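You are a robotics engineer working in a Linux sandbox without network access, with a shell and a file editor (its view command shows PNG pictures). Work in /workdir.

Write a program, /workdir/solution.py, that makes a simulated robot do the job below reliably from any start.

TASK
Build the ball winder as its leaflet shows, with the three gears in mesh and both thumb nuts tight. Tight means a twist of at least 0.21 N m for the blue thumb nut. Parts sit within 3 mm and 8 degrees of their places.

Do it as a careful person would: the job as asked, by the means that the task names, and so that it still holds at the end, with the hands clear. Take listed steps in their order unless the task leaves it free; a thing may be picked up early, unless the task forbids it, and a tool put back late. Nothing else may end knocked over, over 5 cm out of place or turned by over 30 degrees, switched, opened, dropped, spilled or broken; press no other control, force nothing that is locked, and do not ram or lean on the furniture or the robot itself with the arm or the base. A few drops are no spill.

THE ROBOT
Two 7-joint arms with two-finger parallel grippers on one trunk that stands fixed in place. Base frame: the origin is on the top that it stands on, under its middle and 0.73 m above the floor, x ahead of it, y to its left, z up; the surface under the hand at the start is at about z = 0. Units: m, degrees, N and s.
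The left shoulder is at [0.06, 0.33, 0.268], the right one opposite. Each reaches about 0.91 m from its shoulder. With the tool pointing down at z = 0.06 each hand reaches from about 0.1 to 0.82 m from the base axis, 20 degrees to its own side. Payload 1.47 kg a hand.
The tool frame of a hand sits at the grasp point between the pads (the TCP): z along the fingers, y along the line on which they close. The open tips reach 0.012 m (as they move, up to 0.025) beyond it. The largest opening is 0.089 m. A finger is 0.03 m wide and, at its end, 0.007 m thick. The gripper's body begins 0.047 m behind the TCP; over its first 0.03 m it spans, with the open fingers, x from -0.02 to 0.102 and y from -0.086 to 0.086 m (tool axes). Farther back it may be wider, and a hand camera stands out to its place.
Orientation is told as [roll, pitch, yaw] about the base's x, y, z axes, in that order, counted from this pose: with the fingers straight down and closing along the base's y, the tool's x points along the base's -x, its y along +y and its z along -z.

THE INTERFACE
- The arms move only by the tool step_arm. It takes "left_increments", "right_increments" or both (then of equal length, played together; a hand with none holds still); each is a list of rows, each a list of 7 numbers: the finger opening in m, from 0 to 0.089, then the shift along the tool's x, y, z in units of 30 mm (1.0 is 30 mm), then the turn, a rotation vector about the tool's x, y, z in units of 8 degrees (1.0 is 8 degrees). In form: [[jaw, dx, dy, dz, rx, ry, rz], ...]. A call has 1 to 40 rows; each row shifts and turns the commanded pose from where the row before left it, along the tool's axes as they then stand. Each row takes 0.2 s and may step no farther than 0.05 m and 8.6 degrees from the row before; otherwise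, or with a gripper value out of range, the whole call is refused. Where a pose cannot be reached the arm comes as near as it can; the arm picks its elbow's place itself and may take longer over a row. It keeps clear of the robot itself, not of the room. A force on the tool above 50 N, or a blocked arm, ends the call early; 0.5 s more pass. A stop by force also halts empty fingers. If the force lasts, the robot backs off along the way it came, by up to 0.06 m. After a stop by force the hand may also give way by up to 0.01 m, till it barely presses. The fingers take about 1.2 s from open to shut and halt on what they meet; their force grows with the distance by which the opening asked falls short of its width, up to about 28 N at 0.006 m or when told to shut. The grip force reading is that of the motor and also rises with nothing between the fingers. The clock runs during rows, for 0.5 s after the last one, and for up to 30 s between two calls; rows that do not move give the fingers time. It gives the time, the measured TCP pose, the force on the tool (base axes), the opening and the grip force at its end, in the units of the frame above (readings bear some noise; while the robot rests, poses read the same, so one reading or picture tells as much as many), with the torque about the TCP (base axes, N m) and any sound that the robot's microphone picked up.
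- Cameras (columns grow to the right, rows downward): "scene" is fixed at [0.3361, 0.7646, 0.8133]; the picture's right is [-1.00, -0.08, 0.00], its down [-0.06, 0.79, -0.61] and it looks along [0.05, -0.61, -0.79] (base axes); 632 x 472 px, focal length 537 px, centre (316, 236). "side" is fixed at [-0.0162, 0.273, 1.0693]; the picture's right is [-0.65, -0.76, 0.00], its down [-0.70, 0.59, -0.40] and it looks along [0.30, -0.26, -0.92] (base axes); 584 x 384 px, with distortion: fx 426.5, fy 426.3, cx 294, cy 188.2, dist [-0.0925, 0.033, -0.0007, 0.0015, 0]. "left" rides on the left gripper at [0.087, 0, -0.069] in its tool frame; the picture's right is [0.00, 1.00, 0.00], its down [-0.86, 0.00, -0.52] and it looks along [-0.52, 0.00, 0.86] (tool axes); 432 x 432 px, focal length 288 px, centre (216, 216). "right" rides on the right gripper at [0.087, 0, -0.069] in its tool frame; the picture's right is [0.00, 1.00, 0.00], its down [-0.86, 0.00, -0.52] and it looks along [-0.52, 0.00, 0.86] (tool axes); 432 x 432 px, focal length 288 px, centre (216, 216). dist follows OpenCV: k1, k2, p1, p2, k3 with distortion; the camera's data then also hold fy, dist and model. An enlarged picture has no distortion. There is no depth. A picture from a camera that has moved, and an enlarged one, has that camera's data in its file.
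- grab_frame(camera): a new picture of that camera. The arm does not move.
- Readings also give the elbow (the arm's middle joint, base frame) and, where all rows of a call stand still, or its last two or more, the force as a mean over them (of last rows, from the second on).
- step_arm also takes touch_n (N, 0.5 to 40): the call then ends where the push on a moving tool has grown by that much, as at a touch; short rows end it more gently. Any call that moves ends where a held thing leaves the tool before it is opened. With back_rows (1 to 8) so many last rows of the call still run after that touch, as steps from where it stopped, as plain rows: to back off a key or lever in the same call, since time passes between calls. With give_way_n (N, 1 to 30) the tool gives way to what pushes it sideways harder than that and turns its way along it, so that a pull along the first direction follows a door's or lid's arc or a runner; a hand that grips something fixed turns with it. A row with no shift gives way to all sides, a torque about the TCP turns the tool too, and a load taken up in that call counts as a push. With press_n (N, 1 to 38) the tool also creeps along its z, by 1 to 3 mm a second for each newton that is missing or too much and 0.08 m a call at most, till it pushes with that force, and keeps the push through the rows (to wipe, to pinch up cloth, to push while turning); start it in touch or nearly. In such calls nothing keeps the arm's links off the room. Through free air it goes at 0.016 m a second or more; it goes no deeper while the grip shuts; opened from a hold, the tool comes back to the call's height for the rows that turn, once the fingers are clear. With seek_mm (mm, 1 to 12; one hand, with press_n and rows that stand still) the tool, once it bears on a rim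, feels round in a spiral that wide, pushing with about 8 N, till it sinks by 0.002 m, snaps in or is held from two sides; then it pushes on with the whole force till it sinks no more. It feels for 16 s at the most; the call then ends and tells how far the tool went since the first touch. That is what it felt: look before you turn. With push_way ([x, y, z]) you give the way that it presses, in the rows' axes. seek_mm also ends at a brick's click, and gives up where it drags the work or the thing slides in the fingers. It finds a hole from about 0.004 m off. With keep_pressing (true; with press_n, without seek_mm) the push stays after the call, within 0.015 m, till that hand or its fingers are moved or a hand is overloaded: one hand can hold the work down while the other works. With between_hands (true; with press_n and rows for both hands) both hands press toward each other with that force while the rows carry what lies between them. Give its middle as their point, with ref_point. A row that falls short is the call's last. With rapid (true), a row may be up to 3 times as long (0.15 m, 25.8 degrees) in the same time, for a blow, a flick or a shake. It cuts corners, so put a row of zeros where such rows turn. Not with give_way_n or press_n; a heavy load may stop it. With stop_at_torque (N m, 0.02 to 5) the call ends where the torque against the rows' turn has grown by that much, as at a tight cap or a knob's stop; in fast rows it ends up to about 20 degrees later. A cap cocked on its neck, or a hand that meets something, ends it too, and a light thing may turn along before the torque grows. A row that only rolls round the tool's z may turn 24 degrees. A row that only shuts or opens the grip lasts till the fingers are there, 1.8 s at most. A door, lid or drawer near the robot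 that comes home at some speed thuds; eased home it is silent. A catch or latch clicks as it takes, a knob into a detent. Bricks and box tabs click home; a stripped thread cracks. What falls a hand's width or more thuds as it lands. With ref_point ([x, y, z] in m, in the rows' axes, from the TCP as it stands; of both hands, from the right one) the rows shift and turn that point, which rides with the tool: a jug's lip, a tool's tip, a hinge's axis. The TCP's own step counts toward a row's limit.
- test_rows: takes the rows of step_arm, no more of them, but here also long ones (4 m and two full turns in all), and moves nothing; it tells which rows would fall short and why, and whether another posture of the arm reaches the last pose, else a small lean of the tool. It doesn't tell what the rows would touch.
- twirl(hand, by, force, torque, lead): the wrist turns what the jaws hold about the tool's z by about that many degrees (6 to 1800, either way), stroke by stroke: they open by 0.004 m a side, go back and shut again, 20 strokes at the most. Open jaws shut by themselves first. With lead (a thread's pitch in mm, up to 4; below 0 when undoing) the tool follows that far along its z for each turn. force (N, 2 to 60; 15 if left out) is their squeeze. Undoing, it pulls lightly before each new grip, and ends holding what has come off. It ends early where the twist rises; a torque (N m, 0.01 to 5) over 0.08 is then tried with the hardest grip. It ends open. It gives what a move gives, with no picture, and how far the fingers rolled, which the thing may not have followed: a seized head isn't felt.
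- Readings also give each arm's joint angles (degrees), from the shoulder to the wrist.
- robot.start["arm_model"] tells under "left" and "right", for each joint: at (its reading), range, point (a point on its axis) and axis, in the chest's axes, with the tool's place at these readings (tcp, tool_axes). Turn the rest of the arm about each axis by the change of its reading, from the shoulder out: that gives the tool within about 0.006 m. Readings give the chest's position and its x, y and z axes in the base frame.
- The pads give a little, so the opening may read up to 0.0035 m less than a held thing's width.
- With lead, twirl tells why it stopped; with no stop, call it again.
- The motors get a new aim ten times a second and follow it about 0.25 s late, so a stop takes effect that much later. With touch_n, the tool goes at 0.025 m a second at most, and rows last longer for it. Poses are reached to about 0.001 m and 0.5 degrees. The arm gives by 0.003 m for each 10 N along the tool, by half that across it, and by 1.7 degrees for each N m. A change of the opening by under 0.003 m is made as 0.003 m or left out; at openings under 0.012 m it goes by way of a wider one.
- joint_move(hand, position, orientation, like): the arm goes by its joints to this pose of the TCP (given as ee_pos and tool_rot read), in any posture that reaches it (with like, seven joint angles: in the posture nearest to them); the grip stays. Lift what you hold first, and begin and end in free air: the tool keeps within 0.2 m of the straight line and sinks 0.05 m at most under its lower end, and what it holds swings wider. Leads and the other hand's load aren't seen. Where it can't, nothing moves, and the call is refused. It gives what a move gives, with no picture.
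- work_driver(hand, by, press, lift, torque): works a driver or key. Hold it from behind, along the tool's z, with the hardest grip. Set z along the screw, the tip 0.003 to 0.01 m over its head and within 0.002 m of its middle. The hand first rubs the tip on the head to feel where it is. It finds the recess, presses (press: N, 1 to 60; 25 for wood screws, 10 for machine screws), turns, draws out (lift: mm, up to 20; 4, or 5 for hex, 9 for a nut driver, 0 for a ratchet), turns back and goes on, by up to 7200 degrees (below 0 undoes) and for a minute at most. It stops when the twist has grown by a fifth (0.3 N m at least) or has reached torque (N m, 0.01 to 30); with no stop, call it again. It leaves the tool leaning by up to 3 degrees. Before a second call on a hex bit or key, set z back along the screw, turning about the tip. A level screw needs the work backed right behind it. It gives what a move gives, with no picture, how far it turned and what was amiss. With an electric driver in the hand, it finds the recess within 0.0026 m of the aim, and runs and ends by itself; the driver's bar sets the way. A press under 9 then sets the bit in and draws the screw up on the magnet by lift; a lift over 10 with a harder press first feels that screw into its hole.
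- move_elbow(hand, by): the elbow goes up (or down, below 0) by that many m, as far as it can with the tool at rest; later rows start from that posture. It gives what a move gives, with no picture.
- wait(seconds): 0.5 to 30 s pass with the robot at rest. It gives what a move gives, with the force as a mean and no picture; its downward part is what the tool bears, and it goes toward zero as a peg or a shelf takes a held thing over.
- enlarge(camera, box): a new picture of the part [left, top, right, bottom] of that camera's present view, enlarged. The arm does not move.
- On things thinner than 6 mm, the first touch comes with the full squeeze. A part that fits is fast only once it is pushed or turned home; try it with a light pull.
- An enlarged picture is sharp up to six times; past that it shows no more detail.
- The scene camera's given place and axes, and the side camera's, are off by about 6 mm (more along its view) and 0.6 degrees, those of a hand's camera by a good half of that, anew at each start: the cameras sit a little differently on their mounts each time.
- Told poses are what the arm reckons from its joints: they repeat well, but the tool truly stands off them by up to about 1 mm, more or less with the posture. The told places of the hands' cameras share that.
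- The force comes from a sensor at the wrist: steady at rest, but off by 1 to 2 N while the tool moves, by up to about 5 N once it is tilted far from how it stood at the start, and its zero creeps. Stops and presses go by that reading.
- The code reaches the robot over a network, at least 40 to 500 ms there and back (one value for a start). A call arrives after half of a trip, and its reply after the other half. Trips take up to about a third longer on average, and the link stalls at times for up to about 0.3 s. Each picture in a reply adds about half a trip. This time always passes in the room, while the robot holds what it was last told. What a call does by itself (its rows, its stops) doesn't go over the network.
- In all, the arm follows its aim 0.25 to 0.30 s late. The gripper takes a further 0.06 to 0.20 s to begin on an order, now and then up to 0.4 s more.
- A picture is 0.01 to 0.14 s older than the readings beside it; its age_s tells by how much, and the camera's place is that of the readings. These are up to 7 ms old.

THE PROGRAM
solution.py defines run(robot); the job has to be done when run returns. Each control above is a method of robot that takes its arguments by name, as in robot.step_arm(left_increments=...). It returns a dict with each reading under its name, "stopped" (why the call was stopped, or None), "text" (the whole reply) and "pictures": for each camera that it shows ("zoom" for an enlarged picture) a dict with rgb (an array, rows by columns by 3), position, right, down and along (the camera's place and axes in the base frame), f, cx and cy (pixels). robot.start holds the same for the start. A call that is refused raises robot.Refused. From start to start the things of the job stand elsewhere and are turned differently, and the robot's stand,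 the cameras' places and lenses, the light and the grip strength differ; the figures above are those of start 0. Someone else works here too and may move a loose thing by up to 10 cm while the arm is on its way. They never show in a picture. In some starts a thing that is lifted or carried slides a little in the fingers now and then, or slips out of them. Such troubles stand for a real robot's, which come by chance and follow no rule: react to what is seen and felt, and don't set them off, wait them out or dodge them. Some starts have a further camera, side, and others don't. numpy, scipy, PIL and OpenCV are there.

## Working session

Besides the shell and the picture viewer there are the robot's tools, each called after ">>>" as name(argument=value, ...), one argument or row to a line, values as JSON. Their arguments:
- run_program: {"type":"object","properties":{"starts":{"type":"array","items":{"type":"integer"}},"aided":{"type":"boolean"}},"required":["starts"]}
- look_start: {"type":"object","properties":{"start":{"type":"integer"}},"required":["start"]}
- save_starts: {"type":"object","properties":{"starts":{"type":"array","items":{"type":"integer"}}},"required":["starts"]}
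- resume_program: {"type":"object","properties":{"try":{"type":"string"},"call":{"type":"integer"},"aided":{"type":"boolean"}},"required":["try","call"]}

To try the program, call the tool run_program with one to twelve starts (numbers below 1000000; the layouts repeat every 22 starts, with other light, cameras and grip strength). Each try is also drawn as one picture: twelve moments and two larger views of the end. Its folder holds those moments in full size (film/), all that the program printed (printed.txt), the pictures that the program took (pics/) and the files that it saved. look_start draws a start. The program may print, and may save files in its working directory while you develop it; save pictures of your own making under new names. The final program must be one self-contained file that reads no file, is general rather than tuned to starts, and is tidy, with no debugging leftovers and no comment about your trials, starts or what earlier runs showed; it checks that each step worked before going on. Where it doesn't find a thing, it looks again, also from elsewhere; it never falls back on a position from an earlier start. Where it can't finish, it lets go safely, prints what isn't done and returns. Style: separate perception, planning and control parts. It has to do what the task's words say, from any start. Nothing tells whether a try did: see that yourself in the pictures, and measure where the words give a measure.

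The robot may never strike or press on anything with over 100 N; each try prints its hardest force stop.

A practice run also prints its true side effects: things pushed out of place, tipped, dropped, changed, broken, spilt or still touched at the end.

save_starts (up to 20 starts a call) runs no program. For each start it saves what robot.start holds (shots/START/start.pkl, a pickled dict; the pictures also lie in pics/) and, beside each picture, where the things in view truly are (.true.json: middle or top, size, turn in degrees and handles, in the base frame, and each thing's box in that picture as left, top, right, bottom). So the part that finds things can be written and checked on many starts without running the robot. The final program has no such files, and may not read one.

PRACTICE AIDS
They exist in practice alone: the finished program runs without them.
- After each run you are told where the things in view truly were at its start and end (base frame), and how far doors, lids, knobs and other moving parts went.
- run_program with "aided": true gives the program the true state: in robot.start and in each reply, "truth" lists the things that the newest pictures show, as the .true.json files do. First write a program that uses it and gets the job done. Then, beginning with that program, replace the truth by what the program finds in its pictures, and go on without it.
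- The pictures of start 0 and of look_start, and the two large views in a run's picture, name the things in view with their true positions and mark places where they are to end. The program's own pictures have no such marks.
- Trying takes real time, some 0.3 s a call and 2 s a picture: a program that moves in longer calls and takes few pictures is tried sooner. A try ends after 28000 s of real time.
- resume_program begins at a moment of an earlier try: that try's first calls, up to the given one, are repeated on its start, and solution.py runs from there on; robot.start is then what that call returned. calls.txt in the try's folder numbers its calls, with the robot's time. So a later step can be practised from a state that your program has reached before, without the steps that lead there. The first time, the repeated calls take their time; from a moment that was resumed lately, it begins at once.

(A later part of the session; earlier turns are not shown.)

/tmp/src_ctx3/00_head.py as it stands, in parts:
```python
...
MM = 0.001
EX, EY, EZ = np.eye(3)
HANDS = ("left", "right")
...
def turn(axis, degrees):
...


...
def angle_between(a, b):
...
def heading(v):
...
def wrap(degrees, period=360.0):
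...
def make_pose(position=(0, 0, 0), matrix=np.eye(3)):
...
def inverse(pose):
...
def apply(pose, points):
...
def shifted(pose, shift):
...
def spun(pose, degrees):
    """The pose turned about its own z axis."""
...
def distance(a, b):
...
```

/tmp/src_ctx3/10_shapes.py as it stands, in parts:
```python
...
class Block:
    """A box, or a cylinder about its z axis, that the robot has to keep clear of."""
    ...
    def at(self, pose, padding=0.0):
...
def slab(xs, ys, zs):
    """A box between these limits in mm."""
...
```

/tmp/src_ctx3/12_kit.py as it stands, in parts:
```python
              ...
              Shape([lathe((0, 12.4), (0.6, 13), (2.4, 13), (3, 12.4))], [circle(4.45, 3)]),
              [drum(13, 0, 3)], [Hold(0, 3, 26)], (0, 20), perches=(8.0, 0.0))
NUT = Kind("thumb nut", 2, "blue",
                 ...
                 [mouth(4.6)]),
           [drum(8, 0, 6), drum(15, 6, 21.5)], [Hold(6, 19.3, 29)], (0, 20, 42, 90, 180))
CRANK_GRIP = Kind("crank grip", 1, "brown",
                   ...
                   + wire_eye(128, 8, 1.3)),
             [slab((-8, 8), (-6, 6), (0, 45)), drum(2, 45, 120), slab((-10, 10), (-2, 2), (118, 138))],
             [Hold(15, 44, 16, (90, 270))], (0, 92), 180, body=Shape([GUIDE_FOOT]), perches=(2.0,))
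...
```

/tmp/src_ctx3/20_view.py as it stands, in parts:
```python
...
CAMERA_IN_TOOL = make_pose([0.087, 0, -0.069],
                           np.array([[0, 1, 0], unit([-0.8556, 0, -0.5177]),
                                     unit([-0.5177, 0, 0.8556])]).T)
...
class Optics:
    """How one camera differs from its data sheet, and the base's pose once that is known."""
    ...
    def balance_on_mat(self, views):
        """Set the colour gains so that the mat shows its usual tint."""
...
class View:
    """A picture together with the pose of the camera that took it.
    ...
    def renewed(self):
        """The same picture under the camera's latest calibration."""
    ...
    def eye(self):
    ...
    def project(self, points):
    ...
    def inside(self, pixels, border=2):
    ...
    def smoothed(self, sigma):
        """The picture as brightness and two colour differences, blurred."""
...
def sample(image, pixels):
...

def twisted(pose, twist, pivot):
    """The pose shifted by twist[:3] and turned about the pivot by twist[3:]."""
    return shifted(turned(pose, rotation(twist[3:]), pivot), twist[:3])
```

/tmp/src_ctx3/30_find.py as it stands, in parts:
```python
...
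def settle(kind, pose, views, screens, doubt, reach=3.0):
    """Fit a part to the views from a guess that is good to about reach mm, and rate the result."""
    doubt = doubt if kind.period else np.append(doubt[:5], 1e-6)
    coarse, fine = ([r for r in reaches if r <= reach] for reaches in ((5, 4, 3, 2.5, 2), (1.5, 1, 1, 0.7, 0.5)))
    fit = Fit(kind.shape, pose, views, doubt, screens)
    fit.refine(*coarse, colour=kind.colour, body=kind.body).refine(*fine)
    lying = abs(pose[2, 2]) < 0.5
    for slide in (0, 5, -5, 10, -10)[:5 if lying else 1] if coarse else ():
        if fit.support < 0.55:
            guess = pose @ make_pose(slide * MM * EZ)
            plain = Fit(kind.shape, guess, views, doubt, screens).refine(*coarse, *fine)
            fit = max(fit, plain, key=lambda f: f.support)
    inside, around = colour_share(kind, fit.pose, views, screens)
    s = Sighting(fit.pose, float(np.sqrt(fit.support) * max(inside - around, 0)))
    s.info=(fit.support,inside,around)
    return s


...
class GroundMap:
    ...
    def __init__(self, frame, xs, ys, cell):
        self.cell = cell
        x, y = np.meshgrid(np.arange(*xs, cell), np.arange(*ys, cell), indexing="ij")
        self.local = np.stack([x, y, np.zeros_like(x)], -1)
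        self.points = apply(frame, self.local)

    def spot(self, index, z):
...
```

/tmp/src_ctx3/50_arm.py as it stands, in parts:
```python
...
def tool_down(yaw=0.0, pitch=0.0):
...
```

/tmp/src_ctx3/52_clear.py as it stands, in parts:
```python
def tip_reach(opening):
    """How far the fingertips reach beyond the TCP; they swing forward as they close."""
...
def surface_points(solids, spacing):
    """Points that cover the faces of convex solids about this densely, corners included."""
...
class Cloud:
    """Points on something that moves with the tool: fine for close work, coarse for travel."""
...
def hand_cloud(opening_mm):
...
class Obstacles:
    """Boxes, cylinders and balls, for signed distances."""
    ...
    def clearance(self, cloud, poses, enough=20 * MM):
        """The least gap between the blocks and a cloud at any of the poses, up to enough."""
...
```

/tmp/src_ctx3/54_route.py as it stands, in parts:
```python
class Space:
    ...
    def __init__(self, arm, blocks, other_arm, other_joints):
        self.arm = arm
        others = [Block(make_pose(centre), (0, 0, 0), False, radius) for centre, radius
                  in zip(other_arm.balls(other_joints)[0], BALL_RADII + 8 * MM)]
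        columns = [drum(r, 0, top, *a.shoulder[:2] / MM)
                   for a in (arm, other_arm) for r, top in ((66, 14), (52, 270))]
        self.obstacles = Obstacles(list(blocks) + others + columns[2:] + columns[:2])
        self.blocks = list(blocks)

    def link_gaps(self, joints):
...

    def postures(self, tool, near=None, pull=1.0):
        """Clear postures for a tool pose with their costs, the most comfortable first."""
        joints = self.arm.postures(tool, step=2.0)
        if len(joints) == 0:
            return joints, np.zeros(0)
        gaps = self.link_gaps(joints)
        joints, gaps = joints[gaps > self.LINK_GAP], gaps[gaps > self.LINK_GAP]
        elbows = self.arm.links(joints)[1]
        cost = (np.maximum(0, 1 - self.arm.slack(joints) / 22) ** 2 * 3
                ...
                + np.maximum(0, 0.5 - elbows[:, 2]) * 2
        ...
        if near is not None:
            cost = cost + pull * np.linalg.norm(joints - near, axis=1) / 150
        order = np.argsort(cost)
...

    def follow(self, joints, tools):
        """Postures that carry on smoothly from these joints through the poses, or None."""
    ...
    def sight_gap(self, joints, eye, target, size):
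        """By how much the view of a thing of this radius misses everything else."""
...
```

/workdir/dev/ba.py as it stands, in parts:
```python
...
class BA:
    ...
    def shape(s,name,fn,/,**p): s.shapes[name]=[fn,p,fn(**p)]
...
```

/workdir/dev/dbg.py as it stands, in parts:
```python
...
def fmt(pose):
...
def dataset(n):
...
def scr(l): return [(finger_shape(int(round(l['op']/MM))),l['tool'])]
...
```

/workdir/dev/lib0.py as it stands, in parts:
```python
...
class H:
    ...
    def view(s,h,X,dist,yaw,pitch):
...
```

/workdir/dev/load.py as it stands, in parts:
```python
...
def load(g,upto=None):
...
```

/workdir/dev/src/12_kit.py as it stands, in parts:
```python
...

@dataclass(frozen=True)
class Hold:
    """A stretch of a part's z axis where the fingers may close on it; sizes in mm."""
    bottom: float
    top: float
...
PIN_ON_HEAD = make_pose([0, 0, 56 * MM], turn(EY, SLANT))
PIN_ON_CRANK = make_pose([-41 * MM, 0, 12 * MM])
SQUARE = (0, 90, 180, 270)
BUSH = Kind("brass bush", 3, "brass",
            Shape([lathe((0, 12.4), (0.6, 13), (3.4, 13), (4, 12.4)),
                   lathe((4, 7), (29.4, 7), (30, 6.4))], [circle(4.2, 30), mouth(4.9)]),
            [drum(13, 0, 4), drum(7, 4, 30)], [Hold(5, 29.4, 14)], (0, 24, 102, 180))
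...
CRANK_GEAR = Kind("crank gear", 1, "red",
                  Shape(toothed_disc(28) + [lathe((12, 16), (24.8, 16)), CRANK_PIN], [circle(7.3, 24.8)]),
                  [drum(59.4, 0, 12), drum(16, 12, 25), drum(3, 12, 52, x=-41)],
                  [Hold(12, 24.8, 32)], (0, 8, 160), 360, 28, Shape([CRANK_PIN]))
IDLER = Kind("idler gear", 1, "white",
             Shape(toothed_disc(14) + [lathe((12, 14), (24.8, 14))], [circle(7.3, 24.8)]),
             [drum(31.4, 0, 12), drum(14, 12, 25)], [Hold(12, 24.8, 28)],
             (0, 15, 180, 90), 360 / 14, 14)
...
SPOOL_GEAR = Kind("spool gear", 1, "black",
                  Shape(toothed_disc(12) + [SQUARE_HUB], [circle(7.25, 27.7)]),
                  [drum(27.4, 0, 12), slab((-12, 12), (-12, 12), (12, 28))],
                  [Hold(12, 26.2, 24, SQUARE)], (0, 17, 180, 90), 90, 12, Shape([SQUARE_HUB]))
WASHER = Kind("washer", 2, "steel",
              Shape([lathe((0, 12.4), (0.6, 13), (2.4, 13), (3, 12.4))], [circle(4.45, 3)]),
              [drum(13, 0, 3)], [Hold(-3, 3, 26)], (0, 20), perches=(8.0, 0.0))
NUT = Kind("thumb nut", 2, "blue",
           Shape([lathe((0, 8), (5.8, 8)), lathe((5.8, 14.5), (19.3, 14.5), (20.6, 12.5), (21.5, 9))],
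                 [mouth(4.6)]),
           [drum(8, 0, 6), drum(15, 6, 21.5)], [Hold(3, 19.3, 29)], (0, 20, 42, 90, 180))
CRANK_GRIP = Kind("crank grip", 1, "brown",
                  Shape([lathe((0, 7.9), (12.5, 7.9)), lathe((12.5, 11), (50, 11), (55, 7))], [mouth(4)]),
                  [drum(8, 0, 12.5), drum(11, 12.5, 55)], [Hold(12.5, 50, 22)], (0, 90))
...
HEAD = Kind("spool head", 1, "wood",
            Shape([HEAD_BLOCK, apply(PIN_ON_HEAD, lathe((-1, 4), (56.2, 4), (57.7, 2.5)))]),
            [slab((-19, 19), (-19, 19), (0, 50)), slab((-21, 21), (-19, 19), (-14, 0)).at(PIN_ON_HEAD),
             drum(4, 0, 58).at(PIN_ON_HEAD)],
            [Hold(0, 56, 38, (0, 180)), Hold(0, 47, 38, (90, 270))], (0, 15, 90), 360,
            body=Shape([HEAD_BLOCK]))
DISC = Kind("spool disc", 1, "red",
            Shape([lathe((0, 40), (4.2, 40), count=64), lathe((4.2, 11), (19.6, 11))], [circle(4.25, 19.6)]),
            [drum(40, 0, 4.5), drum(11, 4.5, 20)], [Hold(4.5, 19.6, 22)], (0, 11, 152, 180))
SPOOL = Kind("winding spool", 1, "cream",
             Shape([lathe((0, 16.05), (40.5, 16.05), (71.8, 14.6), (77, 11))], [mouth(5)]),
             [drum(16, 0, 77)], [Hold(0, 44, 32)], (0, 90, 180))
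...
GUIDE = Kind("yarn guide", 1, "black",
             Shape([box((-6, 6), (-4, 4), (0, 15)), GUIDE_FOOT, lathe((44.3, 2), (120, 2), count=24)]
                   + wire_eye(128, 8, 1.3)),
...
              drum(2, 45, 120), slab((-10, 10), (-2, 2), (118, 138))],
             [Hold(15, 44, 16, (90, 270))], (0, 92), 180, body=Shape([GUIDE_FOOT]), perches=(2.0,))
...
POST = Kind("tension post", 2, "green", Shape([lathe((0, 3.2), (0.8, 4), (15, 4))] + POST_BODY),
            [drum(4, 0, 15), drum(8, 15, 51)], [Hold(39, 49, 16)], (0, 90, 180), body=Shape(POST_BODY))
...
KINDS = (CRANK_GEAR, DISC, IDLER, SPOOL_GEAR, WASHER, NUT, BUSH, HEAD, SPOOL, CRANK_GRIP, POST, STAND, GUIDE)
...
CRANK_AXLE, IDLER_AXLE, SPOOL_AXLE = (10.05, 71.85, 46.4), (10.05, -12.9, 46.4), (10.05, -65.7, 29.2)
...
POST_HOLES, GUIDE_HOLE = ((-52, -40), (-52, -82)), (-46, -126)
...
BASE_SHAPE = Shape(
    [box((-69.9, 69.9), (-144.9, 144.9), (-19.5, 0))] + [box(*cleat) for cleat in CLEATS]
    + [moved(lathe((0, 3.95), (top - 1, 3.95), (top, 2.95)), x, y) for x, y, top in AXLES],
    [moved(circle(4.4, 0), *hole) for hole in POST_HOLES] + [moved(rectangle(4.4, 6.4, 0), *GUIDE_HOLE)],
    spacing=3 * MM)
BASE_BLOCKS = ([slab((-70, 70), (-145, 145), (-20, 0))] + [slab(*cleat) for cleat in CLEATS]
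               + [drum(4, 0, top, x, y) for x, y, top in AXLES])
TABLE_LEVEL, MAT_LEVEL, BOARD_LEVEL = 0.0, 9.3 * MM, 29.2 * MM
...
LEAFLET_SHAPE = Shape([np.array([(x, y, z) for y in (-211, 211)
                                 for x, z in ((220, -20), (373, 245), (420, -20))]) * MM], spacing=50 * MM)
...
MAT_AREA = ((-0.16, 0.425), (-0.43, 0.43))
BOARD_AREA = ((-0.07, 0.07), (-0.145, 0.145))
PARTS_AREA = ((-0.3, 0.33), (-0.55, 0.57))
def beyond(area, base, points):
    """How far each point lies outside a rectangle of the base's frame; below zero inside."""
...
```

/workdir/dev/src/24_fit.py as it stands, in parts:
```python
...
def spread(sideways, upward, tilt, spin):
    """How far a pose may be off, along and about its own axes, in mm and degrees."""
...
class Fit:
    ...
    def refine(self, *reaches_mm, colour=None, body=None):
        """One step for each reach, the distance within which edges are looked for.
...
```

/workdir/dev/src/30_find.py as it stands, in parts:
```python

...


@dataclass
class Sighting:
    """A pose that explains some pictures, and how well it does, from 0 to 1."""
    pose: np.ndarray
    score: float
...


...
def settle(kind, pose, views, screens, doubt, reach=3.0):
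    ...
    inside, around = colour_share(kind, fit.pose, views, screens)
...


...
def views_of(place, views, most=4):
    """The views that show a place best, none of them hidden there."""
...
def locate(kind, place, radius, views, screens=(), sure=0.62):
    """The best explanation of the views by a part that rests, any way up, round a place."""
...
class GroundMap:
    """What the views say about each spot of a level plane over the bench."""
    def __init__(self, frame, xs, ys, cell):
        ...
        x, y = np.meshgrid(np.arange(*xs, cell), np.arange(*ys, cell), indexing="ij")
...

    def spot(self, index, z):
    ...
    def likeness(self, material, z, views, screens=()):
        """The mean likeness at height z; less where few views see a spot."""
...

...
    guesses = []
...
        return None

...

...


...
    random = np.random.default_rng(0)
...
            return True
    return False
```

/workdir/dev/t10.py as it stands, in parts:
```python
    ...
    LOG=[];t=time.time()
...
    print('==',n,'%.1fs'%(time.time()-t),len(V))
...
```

```bash
cd /workdir/dev; python3 - <<'EOF'
p='src/30_find.py';s=open(p).read()
s=s.replace("    s.info=(fit.support,inside,around)\n","    s.info=(fit.support,inside,around)  #DBG\n")
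s=s.replace("""    s = Sighting(fit.pose, float(np.sqrt(fit.support) * max(inside - around, 0)))
    s.info=(fit.support,inside,around)  #DBG
    return s
""","""    return Sighting(fit.pose, float(np.sqrt(fit.support) * max(inside - around, 0)), fit.support)
""")
s=s.replace("""    pose: np.ndarray
    score: float
""","""    pose: np.ndarray
    score: float
    support: float = 0.0        # the share of its edges that the pictures show
""")
s=s.replace("""        self.local = np.stack([x, y, np.zeros_like(x)], -1)
        self.points = apply(frame, self.local)
""","""        self.points = apply(frame, np.stack([x, y, np.zeros_like(x)], -1))
""")
s+='''

def find_base(view):
    """The pose of the board-sized gap in the mat, or None."""
    ground = GroundMap(np.eye(4), (0.0, 0.8), (-0.6, 0.6), 4 * MM)
    seen = sample((~view.hidden).astype(np.float32), view.project(ground.points)) * view.inside(view.project(ground.points))
    evidence = (0.5 - 1.5 * ground.likeness("mat", BOARD_LEVEL, [view])) * seen
    spots = np.moveaxis(np.indices((101, 101)) - 50, 0, -1) * ground.cell
    guesses = []
    for yaw in range(-90, 90, 4):
        outside = beyond(BOARD_AREA, make_pose(matrix=turn(EZ, yaw)), np.dstack([spots, 0 * spots[..., 0]]))
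        stamp = (outside < 0) - 2.0 * ((outside > 10 * MM) & (outside < 35 * MM))
        sums = cv2.filter2D(evidence.astype(np.float32), -1, stamp / np.abs(stamp).sum(), borderType=cv2.BORDER_CONSTANT)
        index = np.unravel_index(sums.argmax(), sums.shape)
        guesses.append((sums[index], yaw, ground.spot(index, BOARD_LEVEL)))
    _, yaw, middle = max(guesses, key=lambda guess: guess[0])
    fit = Fit(BASE_SHAPE, make_pose(middle, turn(EZ, yaw)), [view], spread(10, 8, 0.1, 5))
    if fit.refine(12, 10, 8, 6, 4, colour="mat").refine(3, 2, 1).support < 0.4:
        return None

    def hole_brightness(pose):
        holes = np.array([(*hole, 0) for hole in (*POST_HOLES, GUIDE_HOLE)]) * MM
        return sample(view.smoothed(1.5), view.project(apply(pose, holes))[None])[..., 0].sum()

    pose = min(fit.pose, spun(fit.pose, 180), key=hole_brightness)
    return make_pose([*pose[:2, 3], BOARD_LEVEL], turn(EZ, heading(pose[:3, 0])))


def calibrate(optics, views):
    """Fit the base and the camera's mount together.  Returns whether that worked."""
    random = np.random.default_rng(0)
    for attempt in range(8):
        fit = Fit(BASE_SHAPE, optics.base, views, spread(20, 3, 0.1, 5), calibrating=True)
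        fit.values[6:9] = random.normal(0, 2 * MM, 3) * (attempt > 0)
        fit.refine(20, 16, 12, 10, 8, 6, 4, 3, colour="mat").refine(2, 2, 1.5, 1, 1, 0.7, 0.5, 0.5)
        if fit.support > 0.65:
            optics.mount_error, optics.base = optics.mount_error @ fit.mount_change, fit.pose
            optics.balance_on_mat([view.renewed() for view in views])
            return True
    return False
'''
open(p,'w').write(s)

p='src/20_view.py';s=open(p).read()
a=s.index("def twisted") if "def twisted" in s else None
print(a)
p='src/12_kit.py';s=open(p).read()
s=s.replace("MAT_AREA =",'''ROOM_BLOCKS = [slab((-160, 425), (-430, 430), (-60, -19.9)),
               slab((-1000, 1000), (-1000, 1000), (-200, -29.2)),
               slab((425, 1000), (-1000, 1000), (-200, 2000)),
               slab((-1000, 1000), (-1500, -610), (-200, 2000)),
               Block(make_pose([0.383, 0, 0.0625], turn(EY, 30)), (0.1, 0.212, 0.156))]
MAT_AREA =''')
s=s.replace("[Hold(0, 3, 26)]","[Hold(-3, 3, 26)]").replace("[Hold(6, 19.3, 29)]","[Hold(3, 19.3, 29)]")
s=s.replace("[slab((-8, 8), (-6, 6), (0, 45)), drum","[slab((-14, 14), (-12, 12), (0, 15)), slab((-8, 8), (-6, 6), (15, 45)),\n              drum")
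open(p,'w').write(s)
EOF
cat > src/32_bench.py <<'EOF'


@dataclass(eq=False)
class Part:
    kind: Kind
    pose: np.ndarray
    state: str = "loose"        # or "held", "fitted"

    @property
    def middle(self):
        return apply(self.pose, self.kind.shape.middle)

    @property
    def tilt(self):
        return angle_between(self.pose[:3, 2], EZ)

    @property
    def blocks(self):
        return [block.at(self.pose) for block in self.kind.blocks]

    @property
    def piece(self):
        return self.kind.shape, self.pose


class Bench:
    """What is known of the base and of the parts around it."""

    def __init__(self):
        self.base = None
        self.parts = []
        self.perches = []       # what parts stood on before they were taken

    def of_kind(self, kind, state=None):
        return [part for part in self.parts if part.kind is kind and state in (None, part.state)]

    def others(self, without):
        return [part for part in self.parts if part not in without and part.state != "held"]

    def screens(self, *without):
        return ([(BASE_SHAPE, self.base), (LEAFLET_SHAPE, self.base)]
                + [part.piece for part in self.others(without)])

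    def blocks(self, *without):
        if self.base is None:
            return [slab((-1000, 1000), (-1000, 1000), (-200, 200))]
        return ([block.at(self.base) for block in ROOM_BLOCKS + BASE_BLOCKS] + self.perches
                + [block for part in self.others(without) for block in part.blocks])

    def missing(self):
        return [kind for kind in KINDS if len(self.of_kind(kind)) < kind.count]

    def likely_places(self, kind, views, screens):
        return GroundMap(self.base, *PARTS_AREA, 3 * MM).likely_places(kind, views, screens)

    def take_stock(self, views):
        """Find in the views those parts that are not yet known."""
        for kind in self.missing():
            wanted = kind.count - len(self.of_kind(kind))
            sightings = []
            for place in itertools.islice(self.likely_places(kind, views, self.screens()), wanted + 4):
                screens = self.screens() + [(kind.shape, s.pose) for s in sightings if s.score > FAIR_SCORE]
                near = views_of(place, views)
                if len(near) >= 2:
                    sightings.append(locate(kind, place, 8 * MM + 0.4 * kind.body.reach, near, screens))
                if sum(s.score > GOOD_SCORE for s in sightings) == wanted:
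                    break
            for sighting in sorted(sightings, key=lambda s: -s.score)[:wanted]:
                LOG.append((kind, sighting, ' '.join('%.2f' % s.score for s in sightings if s.score > 0.1)))  #DBG
                if sighting.score > FAIR_SCORE:
                    self.parts.append(Part(kind, sighting.pose))
EOF
python3 - <<'EOF'
p='/workdir/dev/src/30_find.py';s=open(p).read()
s=s.replace("\n\n@dataclass\nclass Sighting","\n\nGOOD_SCORE, FAIR_SCORE = 0.45, 0.3\n\n\n@dataclass\nclass Sighting",1)
open(p,'w').write(s)
p='/workdir/dev/t10.py';s=open(p).read()
s=s.replace("b=Bench(cal[n,'right'][1]);b.take_stock(V,0.3)","b=Bench();b.base=cal[n,'right'][1];b.take_stock(V)")
open(p,'w').write(s)
EOF
cat > t18.py <<'EOF'
from load import *; load(globals()); exec(open('dbg.py').read())
cal=pickle.load(open('cal.pkl','rb'))
for n in [int(a) for a in sys.argv[1:]]:
    log,truth,*_=dataset(n)
    for h in HANDS:
        t=time.time();O=Optics()
        L=[l for l in log if l['hand']==h and l['name'] in('first','base','holes')]
        V=[View(l['pic'],O,scr(l)) for l in L]
        O.base=find_base(V[0]);a=fmt(inverse(cal[n,h][1])@O.base)
        ok=calibrate(O,V)
        print(n,h,a,ok,fmt(inverse(cal[n,h][1])@O.base),'%.1fs'%(time.time()-t))
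EOF
bash par.sh t18.py
```

```text
11636
109 left (3.06 -2.19 0.79) tilt 0.10@6 yaw 0.18 True (-0.00 0.00 0.00) tilt 0.00@-43 yaw 0.00 3.3s
109 right (0.56 1.99 0.11) tilt 0.10@15 yaw -0.14 True (0.00 0.00 0.00) tilt 0.00@-41 yaw -0.00 2.7s
120 left (0.84 1.84 -0.54) tilt 0.08@9 yaw 0.09 True (0.00 0.00 0.01) tilt 0.00@2 yaw -0.00 2.8s
120 right (1.99 -0.67 -0.15) tilt 0.05@-5 yaw 0.28 True (0.00 0.00 0.00) tilt 0.00@-51 yaw -0.00 2.1s
131 left (2.73 -4.96 0.47) tilt 0.06@-8 yaw 0.07 True (0.00 -0.00 0.00) tilt 0.00@-156 yaw -0.00 1.9s
131 right (1.52 3.14 0.06) tilt 0.03@4 yaw -0.11 True (0.00 0.00 0.00) tilt 0.00@-44 yaw 0.00 1.9s
119 left (-2.04 1.44 0.02) tilt 0.05@-91 yaw -0.28 True (0.00 -0.00 0.00) tilt 0.00@59 yaw -0.00 2.2s
119 right (-0.92 2.52 0.18) tilt 0.03@-42 yaw 0.29 True (-0.00 0.00 0.00) tilt 0.00@48 yaw 0.00 2.0s
123 left (-4.74 -0.81 0.82) tilt 0.06@158 yaw -0.30 True (-0.00 -0.00 -0.00) tilt 0.00@120 yaw 0.00 2.6s
123 right (1.47 3.90 0.07) tilt 0.06@-169 yaw -0.05 True (0.00 0.00 0.01) tilt 0.00@-16 yaw -0.00 2.1s
130 left (2.16 -2.65 -0.47) tilt 0.14@10 yaw 0.04 True (0.00 0.00 0.01) tilt 0.00@-133 yaw 0.00 1.9s
130 right (4.43 -3.02 0.02) tilt 0.09@2 yaw 0.12 True (0.00 0.00 0.01) tilt 0.00@-29 yaw 0.00 2.3s
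112 left (2.56 0.08 -0.16) tilt 0.02@-80 yaw 0.16 True (0.00 0.00 0.00) tilt 0.00@-129 yaw -0.00 3.3s
112 right (-1.33 -1.88 0.08) tilt 0.01@-2 yaw -0.22 True (0.00 0.00 0.00) tilt 0.00@144 yaw -0.00 2.8s
121 left (-0.23 3.97 0.11) tilt 0.11@7 yaw 0.06 True (-0.00 0.00 0.00) tilt 0.00@152 yaw 0.00 2.7s
121 right (1.19 -2.62 0.59) tilt 0.14@-9 yaw 0.13 True (-0.00 0.00 0.00) tilt 0.00@-15 yaw -0.00 1.9s
129 left (-2.07 0.41 -0.50) tilt 0.09@-66 yaw -0.29 True (-0.00 0.00 0.00) tilt 0.00@169 yaw -0.00 1.9s
129 right (-0.79 1.99 0.14) tilt 0.05@14 yaw 0.01 True (-0.00 0.01 0.00) tilt 0.01@-24 yaw -0.00 2.3s
113 left (0.53 -1.95 0.39) tilt 0.06@-57 yaw 0.06 True (0.00 -0.00 -0.00) tilt 0.00@57 yaw 0.01 2.0s
113 right (4.37 1.06 -0.27) tilt 0.06@-89 yaw -0.20 True (-0.00 0.01 -0.00) tilt 0.00@-34 yaw -0.00 1.8s
115 left (-1.29 -2.48 -0.38) tilt 0.06@44 yaw 0.10 True (-0.00 0.00 0.00) tilt 0.00@-126 yaw 0.00 2.0s
115 right (2.49 5.19 0.14) tilt 0.01@7 yaw -0.10 True (0.00 0.01 -0.01) tilt 0.01@-27 yaw -0.00 2.0s
126 left (-2.36 -1.03 -0.38) tilt 0.08@6 yaw -0.26 True (-0.00 0.00 -0.00) tilt 0.00@-71 yaw -0.00 2.0s
126 right (8.86 -3.26 0.29) tilt 0.07@39 yaw -0.11 True (-0.00 0.00 0.00) tilt 0.00@-104 yaw 0.00 2.1s
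```

```bash
cd /workdir/dev; python3 - <<'EOF'
p='src/20_view.py';s=open(p).read()
s=s[:s.index("\n\ndef twisted")]
open(p,'w').write(s)
p='src/54_route.py';s=open(p).read()
s=s.replace("        self.blocks = list(blocks)\n","")
open(p,'w').write(s)
p='src/32_bench.py';s=open(p).read()
s=s.replace("        return [block.at(self.pose) for block in self.kind.blocks]","        return [block.at(self.pose, 2 * MM * (self.state == \"loose\")) for block in self.kind.blocks]")
open(p,'w').write(s)
EOF
tail -5 src/20_view.py
cat > src/56_grips.py <<'EOF'


SAFE_LEVEL = 0.16       # the hands and their loads travel above this
JAW_PLAY = 10 * MM      # how much wider than a part the fingers stand as they come and go
NEVER = float("inf")


def jaw_cloud(opening):
    return hand_cloud(int(round(opening / MM)))


@functools.cache
def part_points(kind):
    return surface_points(kind.shape.solids, 5 * MM)


def loaded_cloud(kind, in_hand, width):
    return Cloud(np.vstack([jaw_cloud(width).fine, apply(in_hand, part_points(kind))]))


@dataclass
class Grip:
    """A way to hold a part: the tool's pose in the part's frame, and the turns about z that suit it."""
    tool: np.ndarray
    width: float
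    azimuths: list
    cost: float

    def at(self, azimuth):
        return make_pose(matrix=turn(EZ, azimuth)) @ self.tool


def pad_contact(in_part, hold):
    """The points of the part's axis, within a hold, that lie between the pads; in the tool's frame."""
    axis = apply(inverse(in_part), np.outer(np.arange(hold.bottom, hold.top, 0.5), EZ) * MM)
    depth = tip_reach(hold.width * MM) - axis[:, 2]
    return axis[(np.abs(axis[:, 0]) < 14 * MM) & (depth > 0) & (depth < 39 * MM)]


@functools.cache
def grips_for(kind):
    """The grips that fit a kind of part, the firmest and most upright first."""
    own, grips = Obstacles(kind.blocks), []
    for hold, pitch in itertools.product(kind.holds, (0, 15, -15, 30, -30, 45, -45, 60, -60)):
        width, matrix = hold.width * MM, tool_down(0, pitch)
        reach = tip_reach(width - 3 * MM)
        corner = np.array([np.sign(-matrix[2, 0]) * 16 * MM, 0, reach])
        crossings = [np.array([0, 0, reach - 8 * MM])] + [corner * [0.55, 0, 1] - 7 * MM * EZ] * (abs(pitch) > 20)
        found = []
        for lowest, crossing in itertools.product(np.arange(hold.bottom + 1.5, hold.top - 4, 5), crossings):
            tool = make_pose([-matrix[0] @ crossing, 0, lowest * MM - matrix[2] @ corner], matrix)
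            length = len(pad_contact(tool, hold)) * 0.5
            grip = Grip(tool, width, [], (abs(pitch) / 40) ** 1.5 + 3 * max(0, 1 - length / 18) ** 2)
            if length >= min(6, 0.7 * (hold.top - hold.bottom)):
                for azimuth in hold.azimuths if kind.period else hold.azimuths[:1]:
                    if min(own.clearance(jaw_cloud(width + play), grip.at(azimuth), 3 * MM)
                           for play in (4 * MM, JAW_PLAY)) > 0.9 * MM:
                        grip.azimuths += [azimuth] if kind.period else hold.azimuths
            found += [grip] * bool(grip.azimuths)
        grips += sorted(found, key=lambda g: g.cost)[:4]
    return sorted(grips, key=lambda g: g.cost)


def between(poses, step=10 * MM):
    """The poses along straight lines through some poses of one orientation."""
    line = [poses[0]]
    for a, b in zip(poses, poses[1:]):
        count = int(distance(a[:3, 3], b[:3, 3]) / step) + 1
        line += [shifted(a, (b - a)[:3, 3] * k / count) for k in range(1, count + 1)]
    return line


def aloft(space, tool, cloud):
    """The pose above this one from which a hand can travel."""
    tool = shifted(tool, max(0, SAFE_LEVEL - apply(tool, cloud.coarse)[:, 2].min()) * EZ)
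    for _ in range(8):
        if space.obstacles.clearance(cloud, tool) >= 18 * MM:
            break
        tool = shifted(tool, 15 * MM * EZ)
    return tool


@dataclass
class Visit:
    """How a hand comes down to where it grips or lets go, and how it leaves."""
    posture: np.ndarray     # at the start of the way in
    high: np.ndarray
    near: np.ndarray
    contact: np.ndarray
    part_pose: np.ndarray


class Site:
    """Where a part is taken up or set down; it may have any of several poses there.

    With the part the hand comes or goes along the lift, and without it along its fingers.
    """

    def __init__(self, space, kind, poses, lift, taking):
        self.space, self.kind, self.poses, self.lift, self.taking = space, kind, poses, lift, taking
        self._costs = {}

    def _cost(self, tool, width):
        key = (width, *np.round(tool[:3, :3].ravel() * 7), *np.round(tool[:3, 3] / (2 * MM)))
        if key not in self._costs:
            self._costs[key] = NEVER
            lean, obstacles = angle_between(tool[:3, 2], -EZ), self.space.obstacles
            if lean < 66 and min(obstacles.clearance(jaw_cloud(opening), tool, 2 * MM)
                                 for opening in (width - 3 * MM, width + JAW_PLAY)) > 0.9 * MM:
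                gap = obstacles.clearance(jaw_cloud(width + JAW_PLAY), shifted(tool, 9 * MM * EZ), 10 * MM)
                self._costs[key] = (min(self.space.postures(tool, step=5)[1], default=NEVER)
                                    + 3 * (1 - gap / (10 * MM)) ** 2 + (lean / 50) ** 2)
        return self._costs[key]

    def ranked(self, in_part, width):
        costs = [self._cost(pose @ in_part, width) for pose in self.poses]
        return [(costs[i], self.poses[i]) for i in np.argsort(costs) if costs[i] < NEVER]

    def estimate(self, in_part, width):
        return min((cost for cost, _ in self.ranked(in_part, width)), default=NEVER)

    def visit(self, in_part, width):
        """The easiest clear way in and out, or None."""
        visits = (self._visit(pose, in_part, width) for _, pose in self.ranked(in_part, width)[:6])
        return next(filter(None, visits), None)

    def _visit(self, pose, in_part, width):
        space, contact = self.space, pose @ in_part
        empty, loaded = jaw_cloud(width + JAW_PLAY), loaded_cloud(self.kind, inverse(in_part), width)
        withdrawn, lifted = withdrawal(self.kind, pose, contact, width), shifted(contact, self.lift)
        empty_way = [contact, withdrawn, aloft(space, withdrawn, empty)]
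        loaded_way = [contact, lifted, aloft(space, lifted, loaded)]
        own = Obstacles([block.at(pose) for block in self.kind.blocks])
        checks = ((space.obstacles, empty, empty_way), (own, empty, empty_way),
                  (space.obstacles, jaw_cloud(width), loaded_way[:2]), (space.obstacles, loaded, loaded_way[1:]))
        if any(things.clearance(cloud, between(way), 2 * MM) < 0.8 * MM for things, cloud, way in checks):
            return None
        way_in, way_out = (empty_way, loaded_way) if self.taking else (loaded_way, empty_way)
        for joints in space.postures(contact)[0][:40:4]:
            path = space.follow(joints, between(way_in, 40 * MM)[1:])
            if path is not None and space.follow(joints, between(way_out, 40 * MM)[1:]) is not None:
                return Visit(path[-1], way_in[2], way_in[1], contact, pose)
        return None


def withdrawal(kind, pose, contact, width):
    """The tool drawn back along its fingers till their tips are clear of a part."""
    points = apply(inverse(contact) @ pose, part_points(kind))
    ahead = points[np.abs(points[:, 0]) < 22 * MM, 2].min()
    return contact @ make_pose(-np.clip(tip_reach(width) + 10 * MM - ahead, 20 * MM, 75 * MM) * EZ)


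@dataclass
class Seat:
    """Where a part goes: poses that are all as good, and how far above them it meets its pin or hole."""
    poses: list
    entry: float

    @property
    def axis(self):
        return self.poses[0][:3, 2]

    def site(self, space, kind):
        return Site(space, kind, self.poses, self.axis * (self.entry + 12 * MM), False)


@dataclass
class Transfer:
    hand: str
    in_part: np.ndarray
    width: float
    pick: Visit
    cost: float


def plan_transfer(spaces, part, seat, grips):
    """The hand and grip that best take a part to a seat, or None."""
    best = None
    sites = {hand: (Site(space, part.kind, [part.pose], 30 * MM * EZ, True), seat.site(space, part.kind))
             for hand, space in spaces.items()}
    for grip in grips:
        if best and best.cost < grip.cost + 3:
            break
        options = []
        for (hand, (pick, place)), azimuth in itertools.product(sites.items(), grip.azimuths):
            cost = pick.estimate(grip.at(azimuth), grip.width)
            if cost < NEVER:
                options.append((grip.cost + cost + place.estimate(grip.at(azimuth), grip.width), hand, azimuth))
        for cost, hand, azimuth in sorted(options)[:5]:
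            if cost >= (best.cost if best else NEVER):
                break
            pick, place = sites[hand]
            visit = pick.visit(grip.at(azimuth), grip.width)
            if visit and place.visit(grip.at(azimuth), grip.width):
                best = Transfer(hand, grip.at(azimuth), grip.width, visit, cost)
    return best


def camera_over(target, reach, yaw, tilt):
    """The tool's pose with its camera this far from a target, tilted this much from straight down."""
    matrix = tool_down(yaw, 31.2 - tilt)
    camera = make_pose(matrix=matrix) @ CAMERA_IN_TOOL
    return make_pose(target - reach * camera[:3, 2] - camera[:3, 3], matrix)


def viewpoints(space, joints, cloud, target, size, seen_from=()):
    """Postures at travelling height that show a target well from a new side, the best first."""
    options = []
    for tilt, yaw in itertools.product((15, 32, 48), range(-180, 180, 30)):
        tools = (camera_over(target, reach, yaw, tilt) for reach in np.arange(0.18, 0.5, 0.015))
        tool = next((t for t in tools if apply(t, cloud.coarse)[:, 2].min() > SAFE_LEVEL), None)
        if tool is not None and space.obstacles.clearance(cloud, tool) > 15 * MM:
            postures, costs = space.postures(tool, joints, step=5)
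            if len(postures):
                eye = (tool @ CAMERA_IN_TOOL)[:3, 3]
                hidden = max(0, -space.sight_gap(postures[0], eye, target, size)) / (3 * MM)
                alike = sum(max(0, 55 - angle_between(eye - target, other - target)) / 10 for other in seen_from)
                options.append((costs[0] + abs(tilt - 36) / 20 + hidden + alike, postures[0]))
    return [posture for _, posture in sorted(options, key=lambda option: option[0])]
EOF
cat > src/58_seats.py <<'EOF'


def on_base(x, y, z, spin=0.0):
    return make_pose(np.array([x, y, z]) * MM, turn(EZ, spin))


def seat_for(kind, pose, entry_mm):
    """A seat with every turn about its axis that looks the same."""
    return Seat([spun(pose, a) for a in np.arange(0, 359, kind.period or 15)], entry_mm * MM)


def meshing(kind, pose, partner):
    """The pose turned as little as it takes for this gear's gap to face the partner's tooth."""
    toward = heading(pose[:3, 3] - partner.pose[:3, 3])
    phase = (toward - heading(partner.pose[:3, 0])) * partner.kind.teeth / 360
    wanted = toward + 180 - (0.5 - phase) * 360 / kind.teeth
    return spun(pose, wrap(wanted - heading(pose[:3, 0]), 360 / kind.teeth))


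@dataclass
class Step:
    """One part of the leaflet: where it sits on the base or, if it has one, on its host."""
    title: str
    kind: Kind
    pose: np.ndarray
    entry: float            # mm above its seat at which it meets its pin or hole
    host: Kind = None
    partner: Kind = None    # the gear that it meshes with

    def seat(self, bench):
        carrier = bench.of_kind(self.host, "fitted")[0].pose if self.host else bench.base
        pose = carrier @ self.pose
        if self.partner:
            pose = meshing(self.kind, pose, bench.of_kind(self.partner, "fitted")[0])
        if self.kind is HEAD:
            pose = min((spun(pose, a) for a in SQUARE), key=lambda p: p[:3, 0] @ bench.base[:3, 1])
        return seat_for(self.kind, pose, self.entry)


STEPS = [
    Step("bush on the spool axle", BUSH, on_base(*SPOOL_AXLE[:2], 0), SPOOL_AXLE[2]),
    Step("bush on the idler axle", BUSH, on_base(*IDLER_AXLE[:2], 0), IDLER_AXLE[2]),
    Step("bush on the crank axle", BUSH, on_base(*CRANK_AXLE[:2], 0), CRANK_AXLE[2]),
    Step("crank gear", CRANK_GEAR, on_base(*CRANK_AXLE[:2], 4, -90), 42.4),
    Step("idler gear", IDLER, on_base(*IDLER_AXLE[:2], 4), 42.4, partner=CRANK_GEAR),
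    Step("spool gear", SPOOL_GEAR, on_base(*SPOOL_AXLE[:2], 4), 26, partner=IDLER),
    Step("washer on the idler axle", WASHER, on_base(*IDLER_AXLE[:2], 32), 14.4),
    Step("washer on the crank axle", WASHER, on_base(*CRANK_AXLE[:2], 32), 14.4),
    Step("thumb nut on the idler axle", NUT, on_base(*IDLER_AXLE[:2], 33), 13.4),
    Step("thumb nut on the crank axle", NUT, on_base(*CRANK_AXLE[:2], 33), 13.4),
    Step("crank grip", CRANK_GRIP, PIN_ON_CRANK, 40, host=CRANK_GEAR),
    Step("spool head", HEAD, on_base(0, 0, 12), 15.7, host=SPOOL_GEAR),
    Step("spool disc", DISC, PIN_ON_HEAD, 57.7, host=HEAD),
    Step("winding spool", SPOOL, PIN_ON_HEAD @ on_base(0, 0, 19.6), 38.1, host=HEAD),
    Step("inner tension post", POST, on_base(*POST_HOLES[1], -15), 15),
    Step("outer tension post", POST, on_base(*POST_HOLES[0], -15), 15),
    Step("yarn guide", GUIDE, on_base(*GUIDE_HOLE, -15, 90), 15),
]
EOF
sed -i 's/def postures(self, tool, near=None, pull=1.0):/def postures(self, tool, near=None, step=2.0):/; s/joints = self.arm.postures(tool, step=2.0)/joints = self.arm.postures(tool, step)/; s/cost = cost + pull \* np/cost = cost + np/' src/54_route.py
python3 - <<'EOF'
import json,glob
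t=json.load(open(glob.glob('/workdir/shots/21/pics/*scene.true.json')[0])) if glob.glob('/workdir/shots/21/pics/*scene.true.json') else None
print(glob.glob('/workdir/shots/21/*'),glob.glob('/workdir/shots/21/pics/*'));print(json.dumps(t)[:900])
EOF
cat tab.py
```

```text
def edge_weights(edges, offsets, confidence, reach):
    agreement = 1 / (1 + (offsets / (0.35 * reach)) ** 2)
    return confidence * agreement * np.minimum(edges.weights, 12) / 12 * np.where(edges.outline, 1, 0.6)
['/workdir/shots/21/start.pkl', '/workdir/shots/21/pics'] ['/workdir/shots/21/pics/000_scene.png', '/workdir/shots/21/pics/000_left.json', '/workdir/shots/21/pics/000_left.png', '/workdir/shots/21/pics/000_side.true.json', '/workdir/shots/21/pics/000_scene.json', '/workdir/shots/21/pics/000_scene.true.json', '/workdir/shots/21/pics/000_right.true.json', '/workdir/shots/21/pics/000_right.png', '/workdir/shots/21/pics/000_left.true.json', '/workdir/shots/21/pics/000_side.json', '/workdir/shots/21/pics/000_right.json', '/workdir/shots/21/pics/000_side.png']
{"time_s": 0.0, "things": [{"name": "flanged brass bush", "centre": [0.459, 0.087, 0.024], "size": [0.026, 0.025, 0.03], "yaw": -70.0, "tilt": 0, "foot_top_z": [0.009, 0.039], "box": [251, 257, 263, 273]}, {"name": "flanged brass bush", "centre": [0.202, 0.226, 0.024], "size": [0.026, 0.025, 0.03], "yaw": -77.0, "tilt": 0, "foot_top_z": [0.009, 0.039], "box": [382, 296, 395, 313]}, {"name": "flanged brass bush", "centre": [0.153, 0.0, 0.01], "size": [0.026, 0.025, 0.03], "yaw": 89.0, "tilt": 102, "foot_top_z": [-0.006, 0.025], "box": [382, 224, 397, 235]}, {"name": "large crank gear", "centre": [0.401, 0.252, 0.035], "size": [0.119, 0.119, 0.052], "yaw": 25.0, "tilt": 0, "foot_top_z": [0.009, 0.061], "box": [261, 300, 321, 352]}, {"name": "white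 idler gear", "centre": [0.474, 0.429, 0.02], "size": [0.062, 0.063, 0.025], "yaw": -113.0, "tilt": 14, "foot_top_z": [-0.003, 0.042], "box": [24
import json,glob,sys,collections
import numpy as np
T=collections.defaultdict(list)
for n in range(40):
    th=json.load(open(f'/workdir/shots/{n}/pics/000_scene.true.json'))['things']
    for t in th: T[t['name']].append((n,t))
for k,v in T.items():
    print('==',k,len(v), set(tuple(t['size']) for n,t in v), set(kk for n,t in v for kk in t))
    s=''
    for n,t in v:
        if n<22: s+=f"{n}:({t['centre'][0]*1000:.0f},{t['centre'][1]*1000:.0f},{t['centre'][2]*1000:.0f}" + (f" T{t['tilt']}" if t['tilt'] else '')+f" y{t['yaw']:.0f}) "
    print(s)
```

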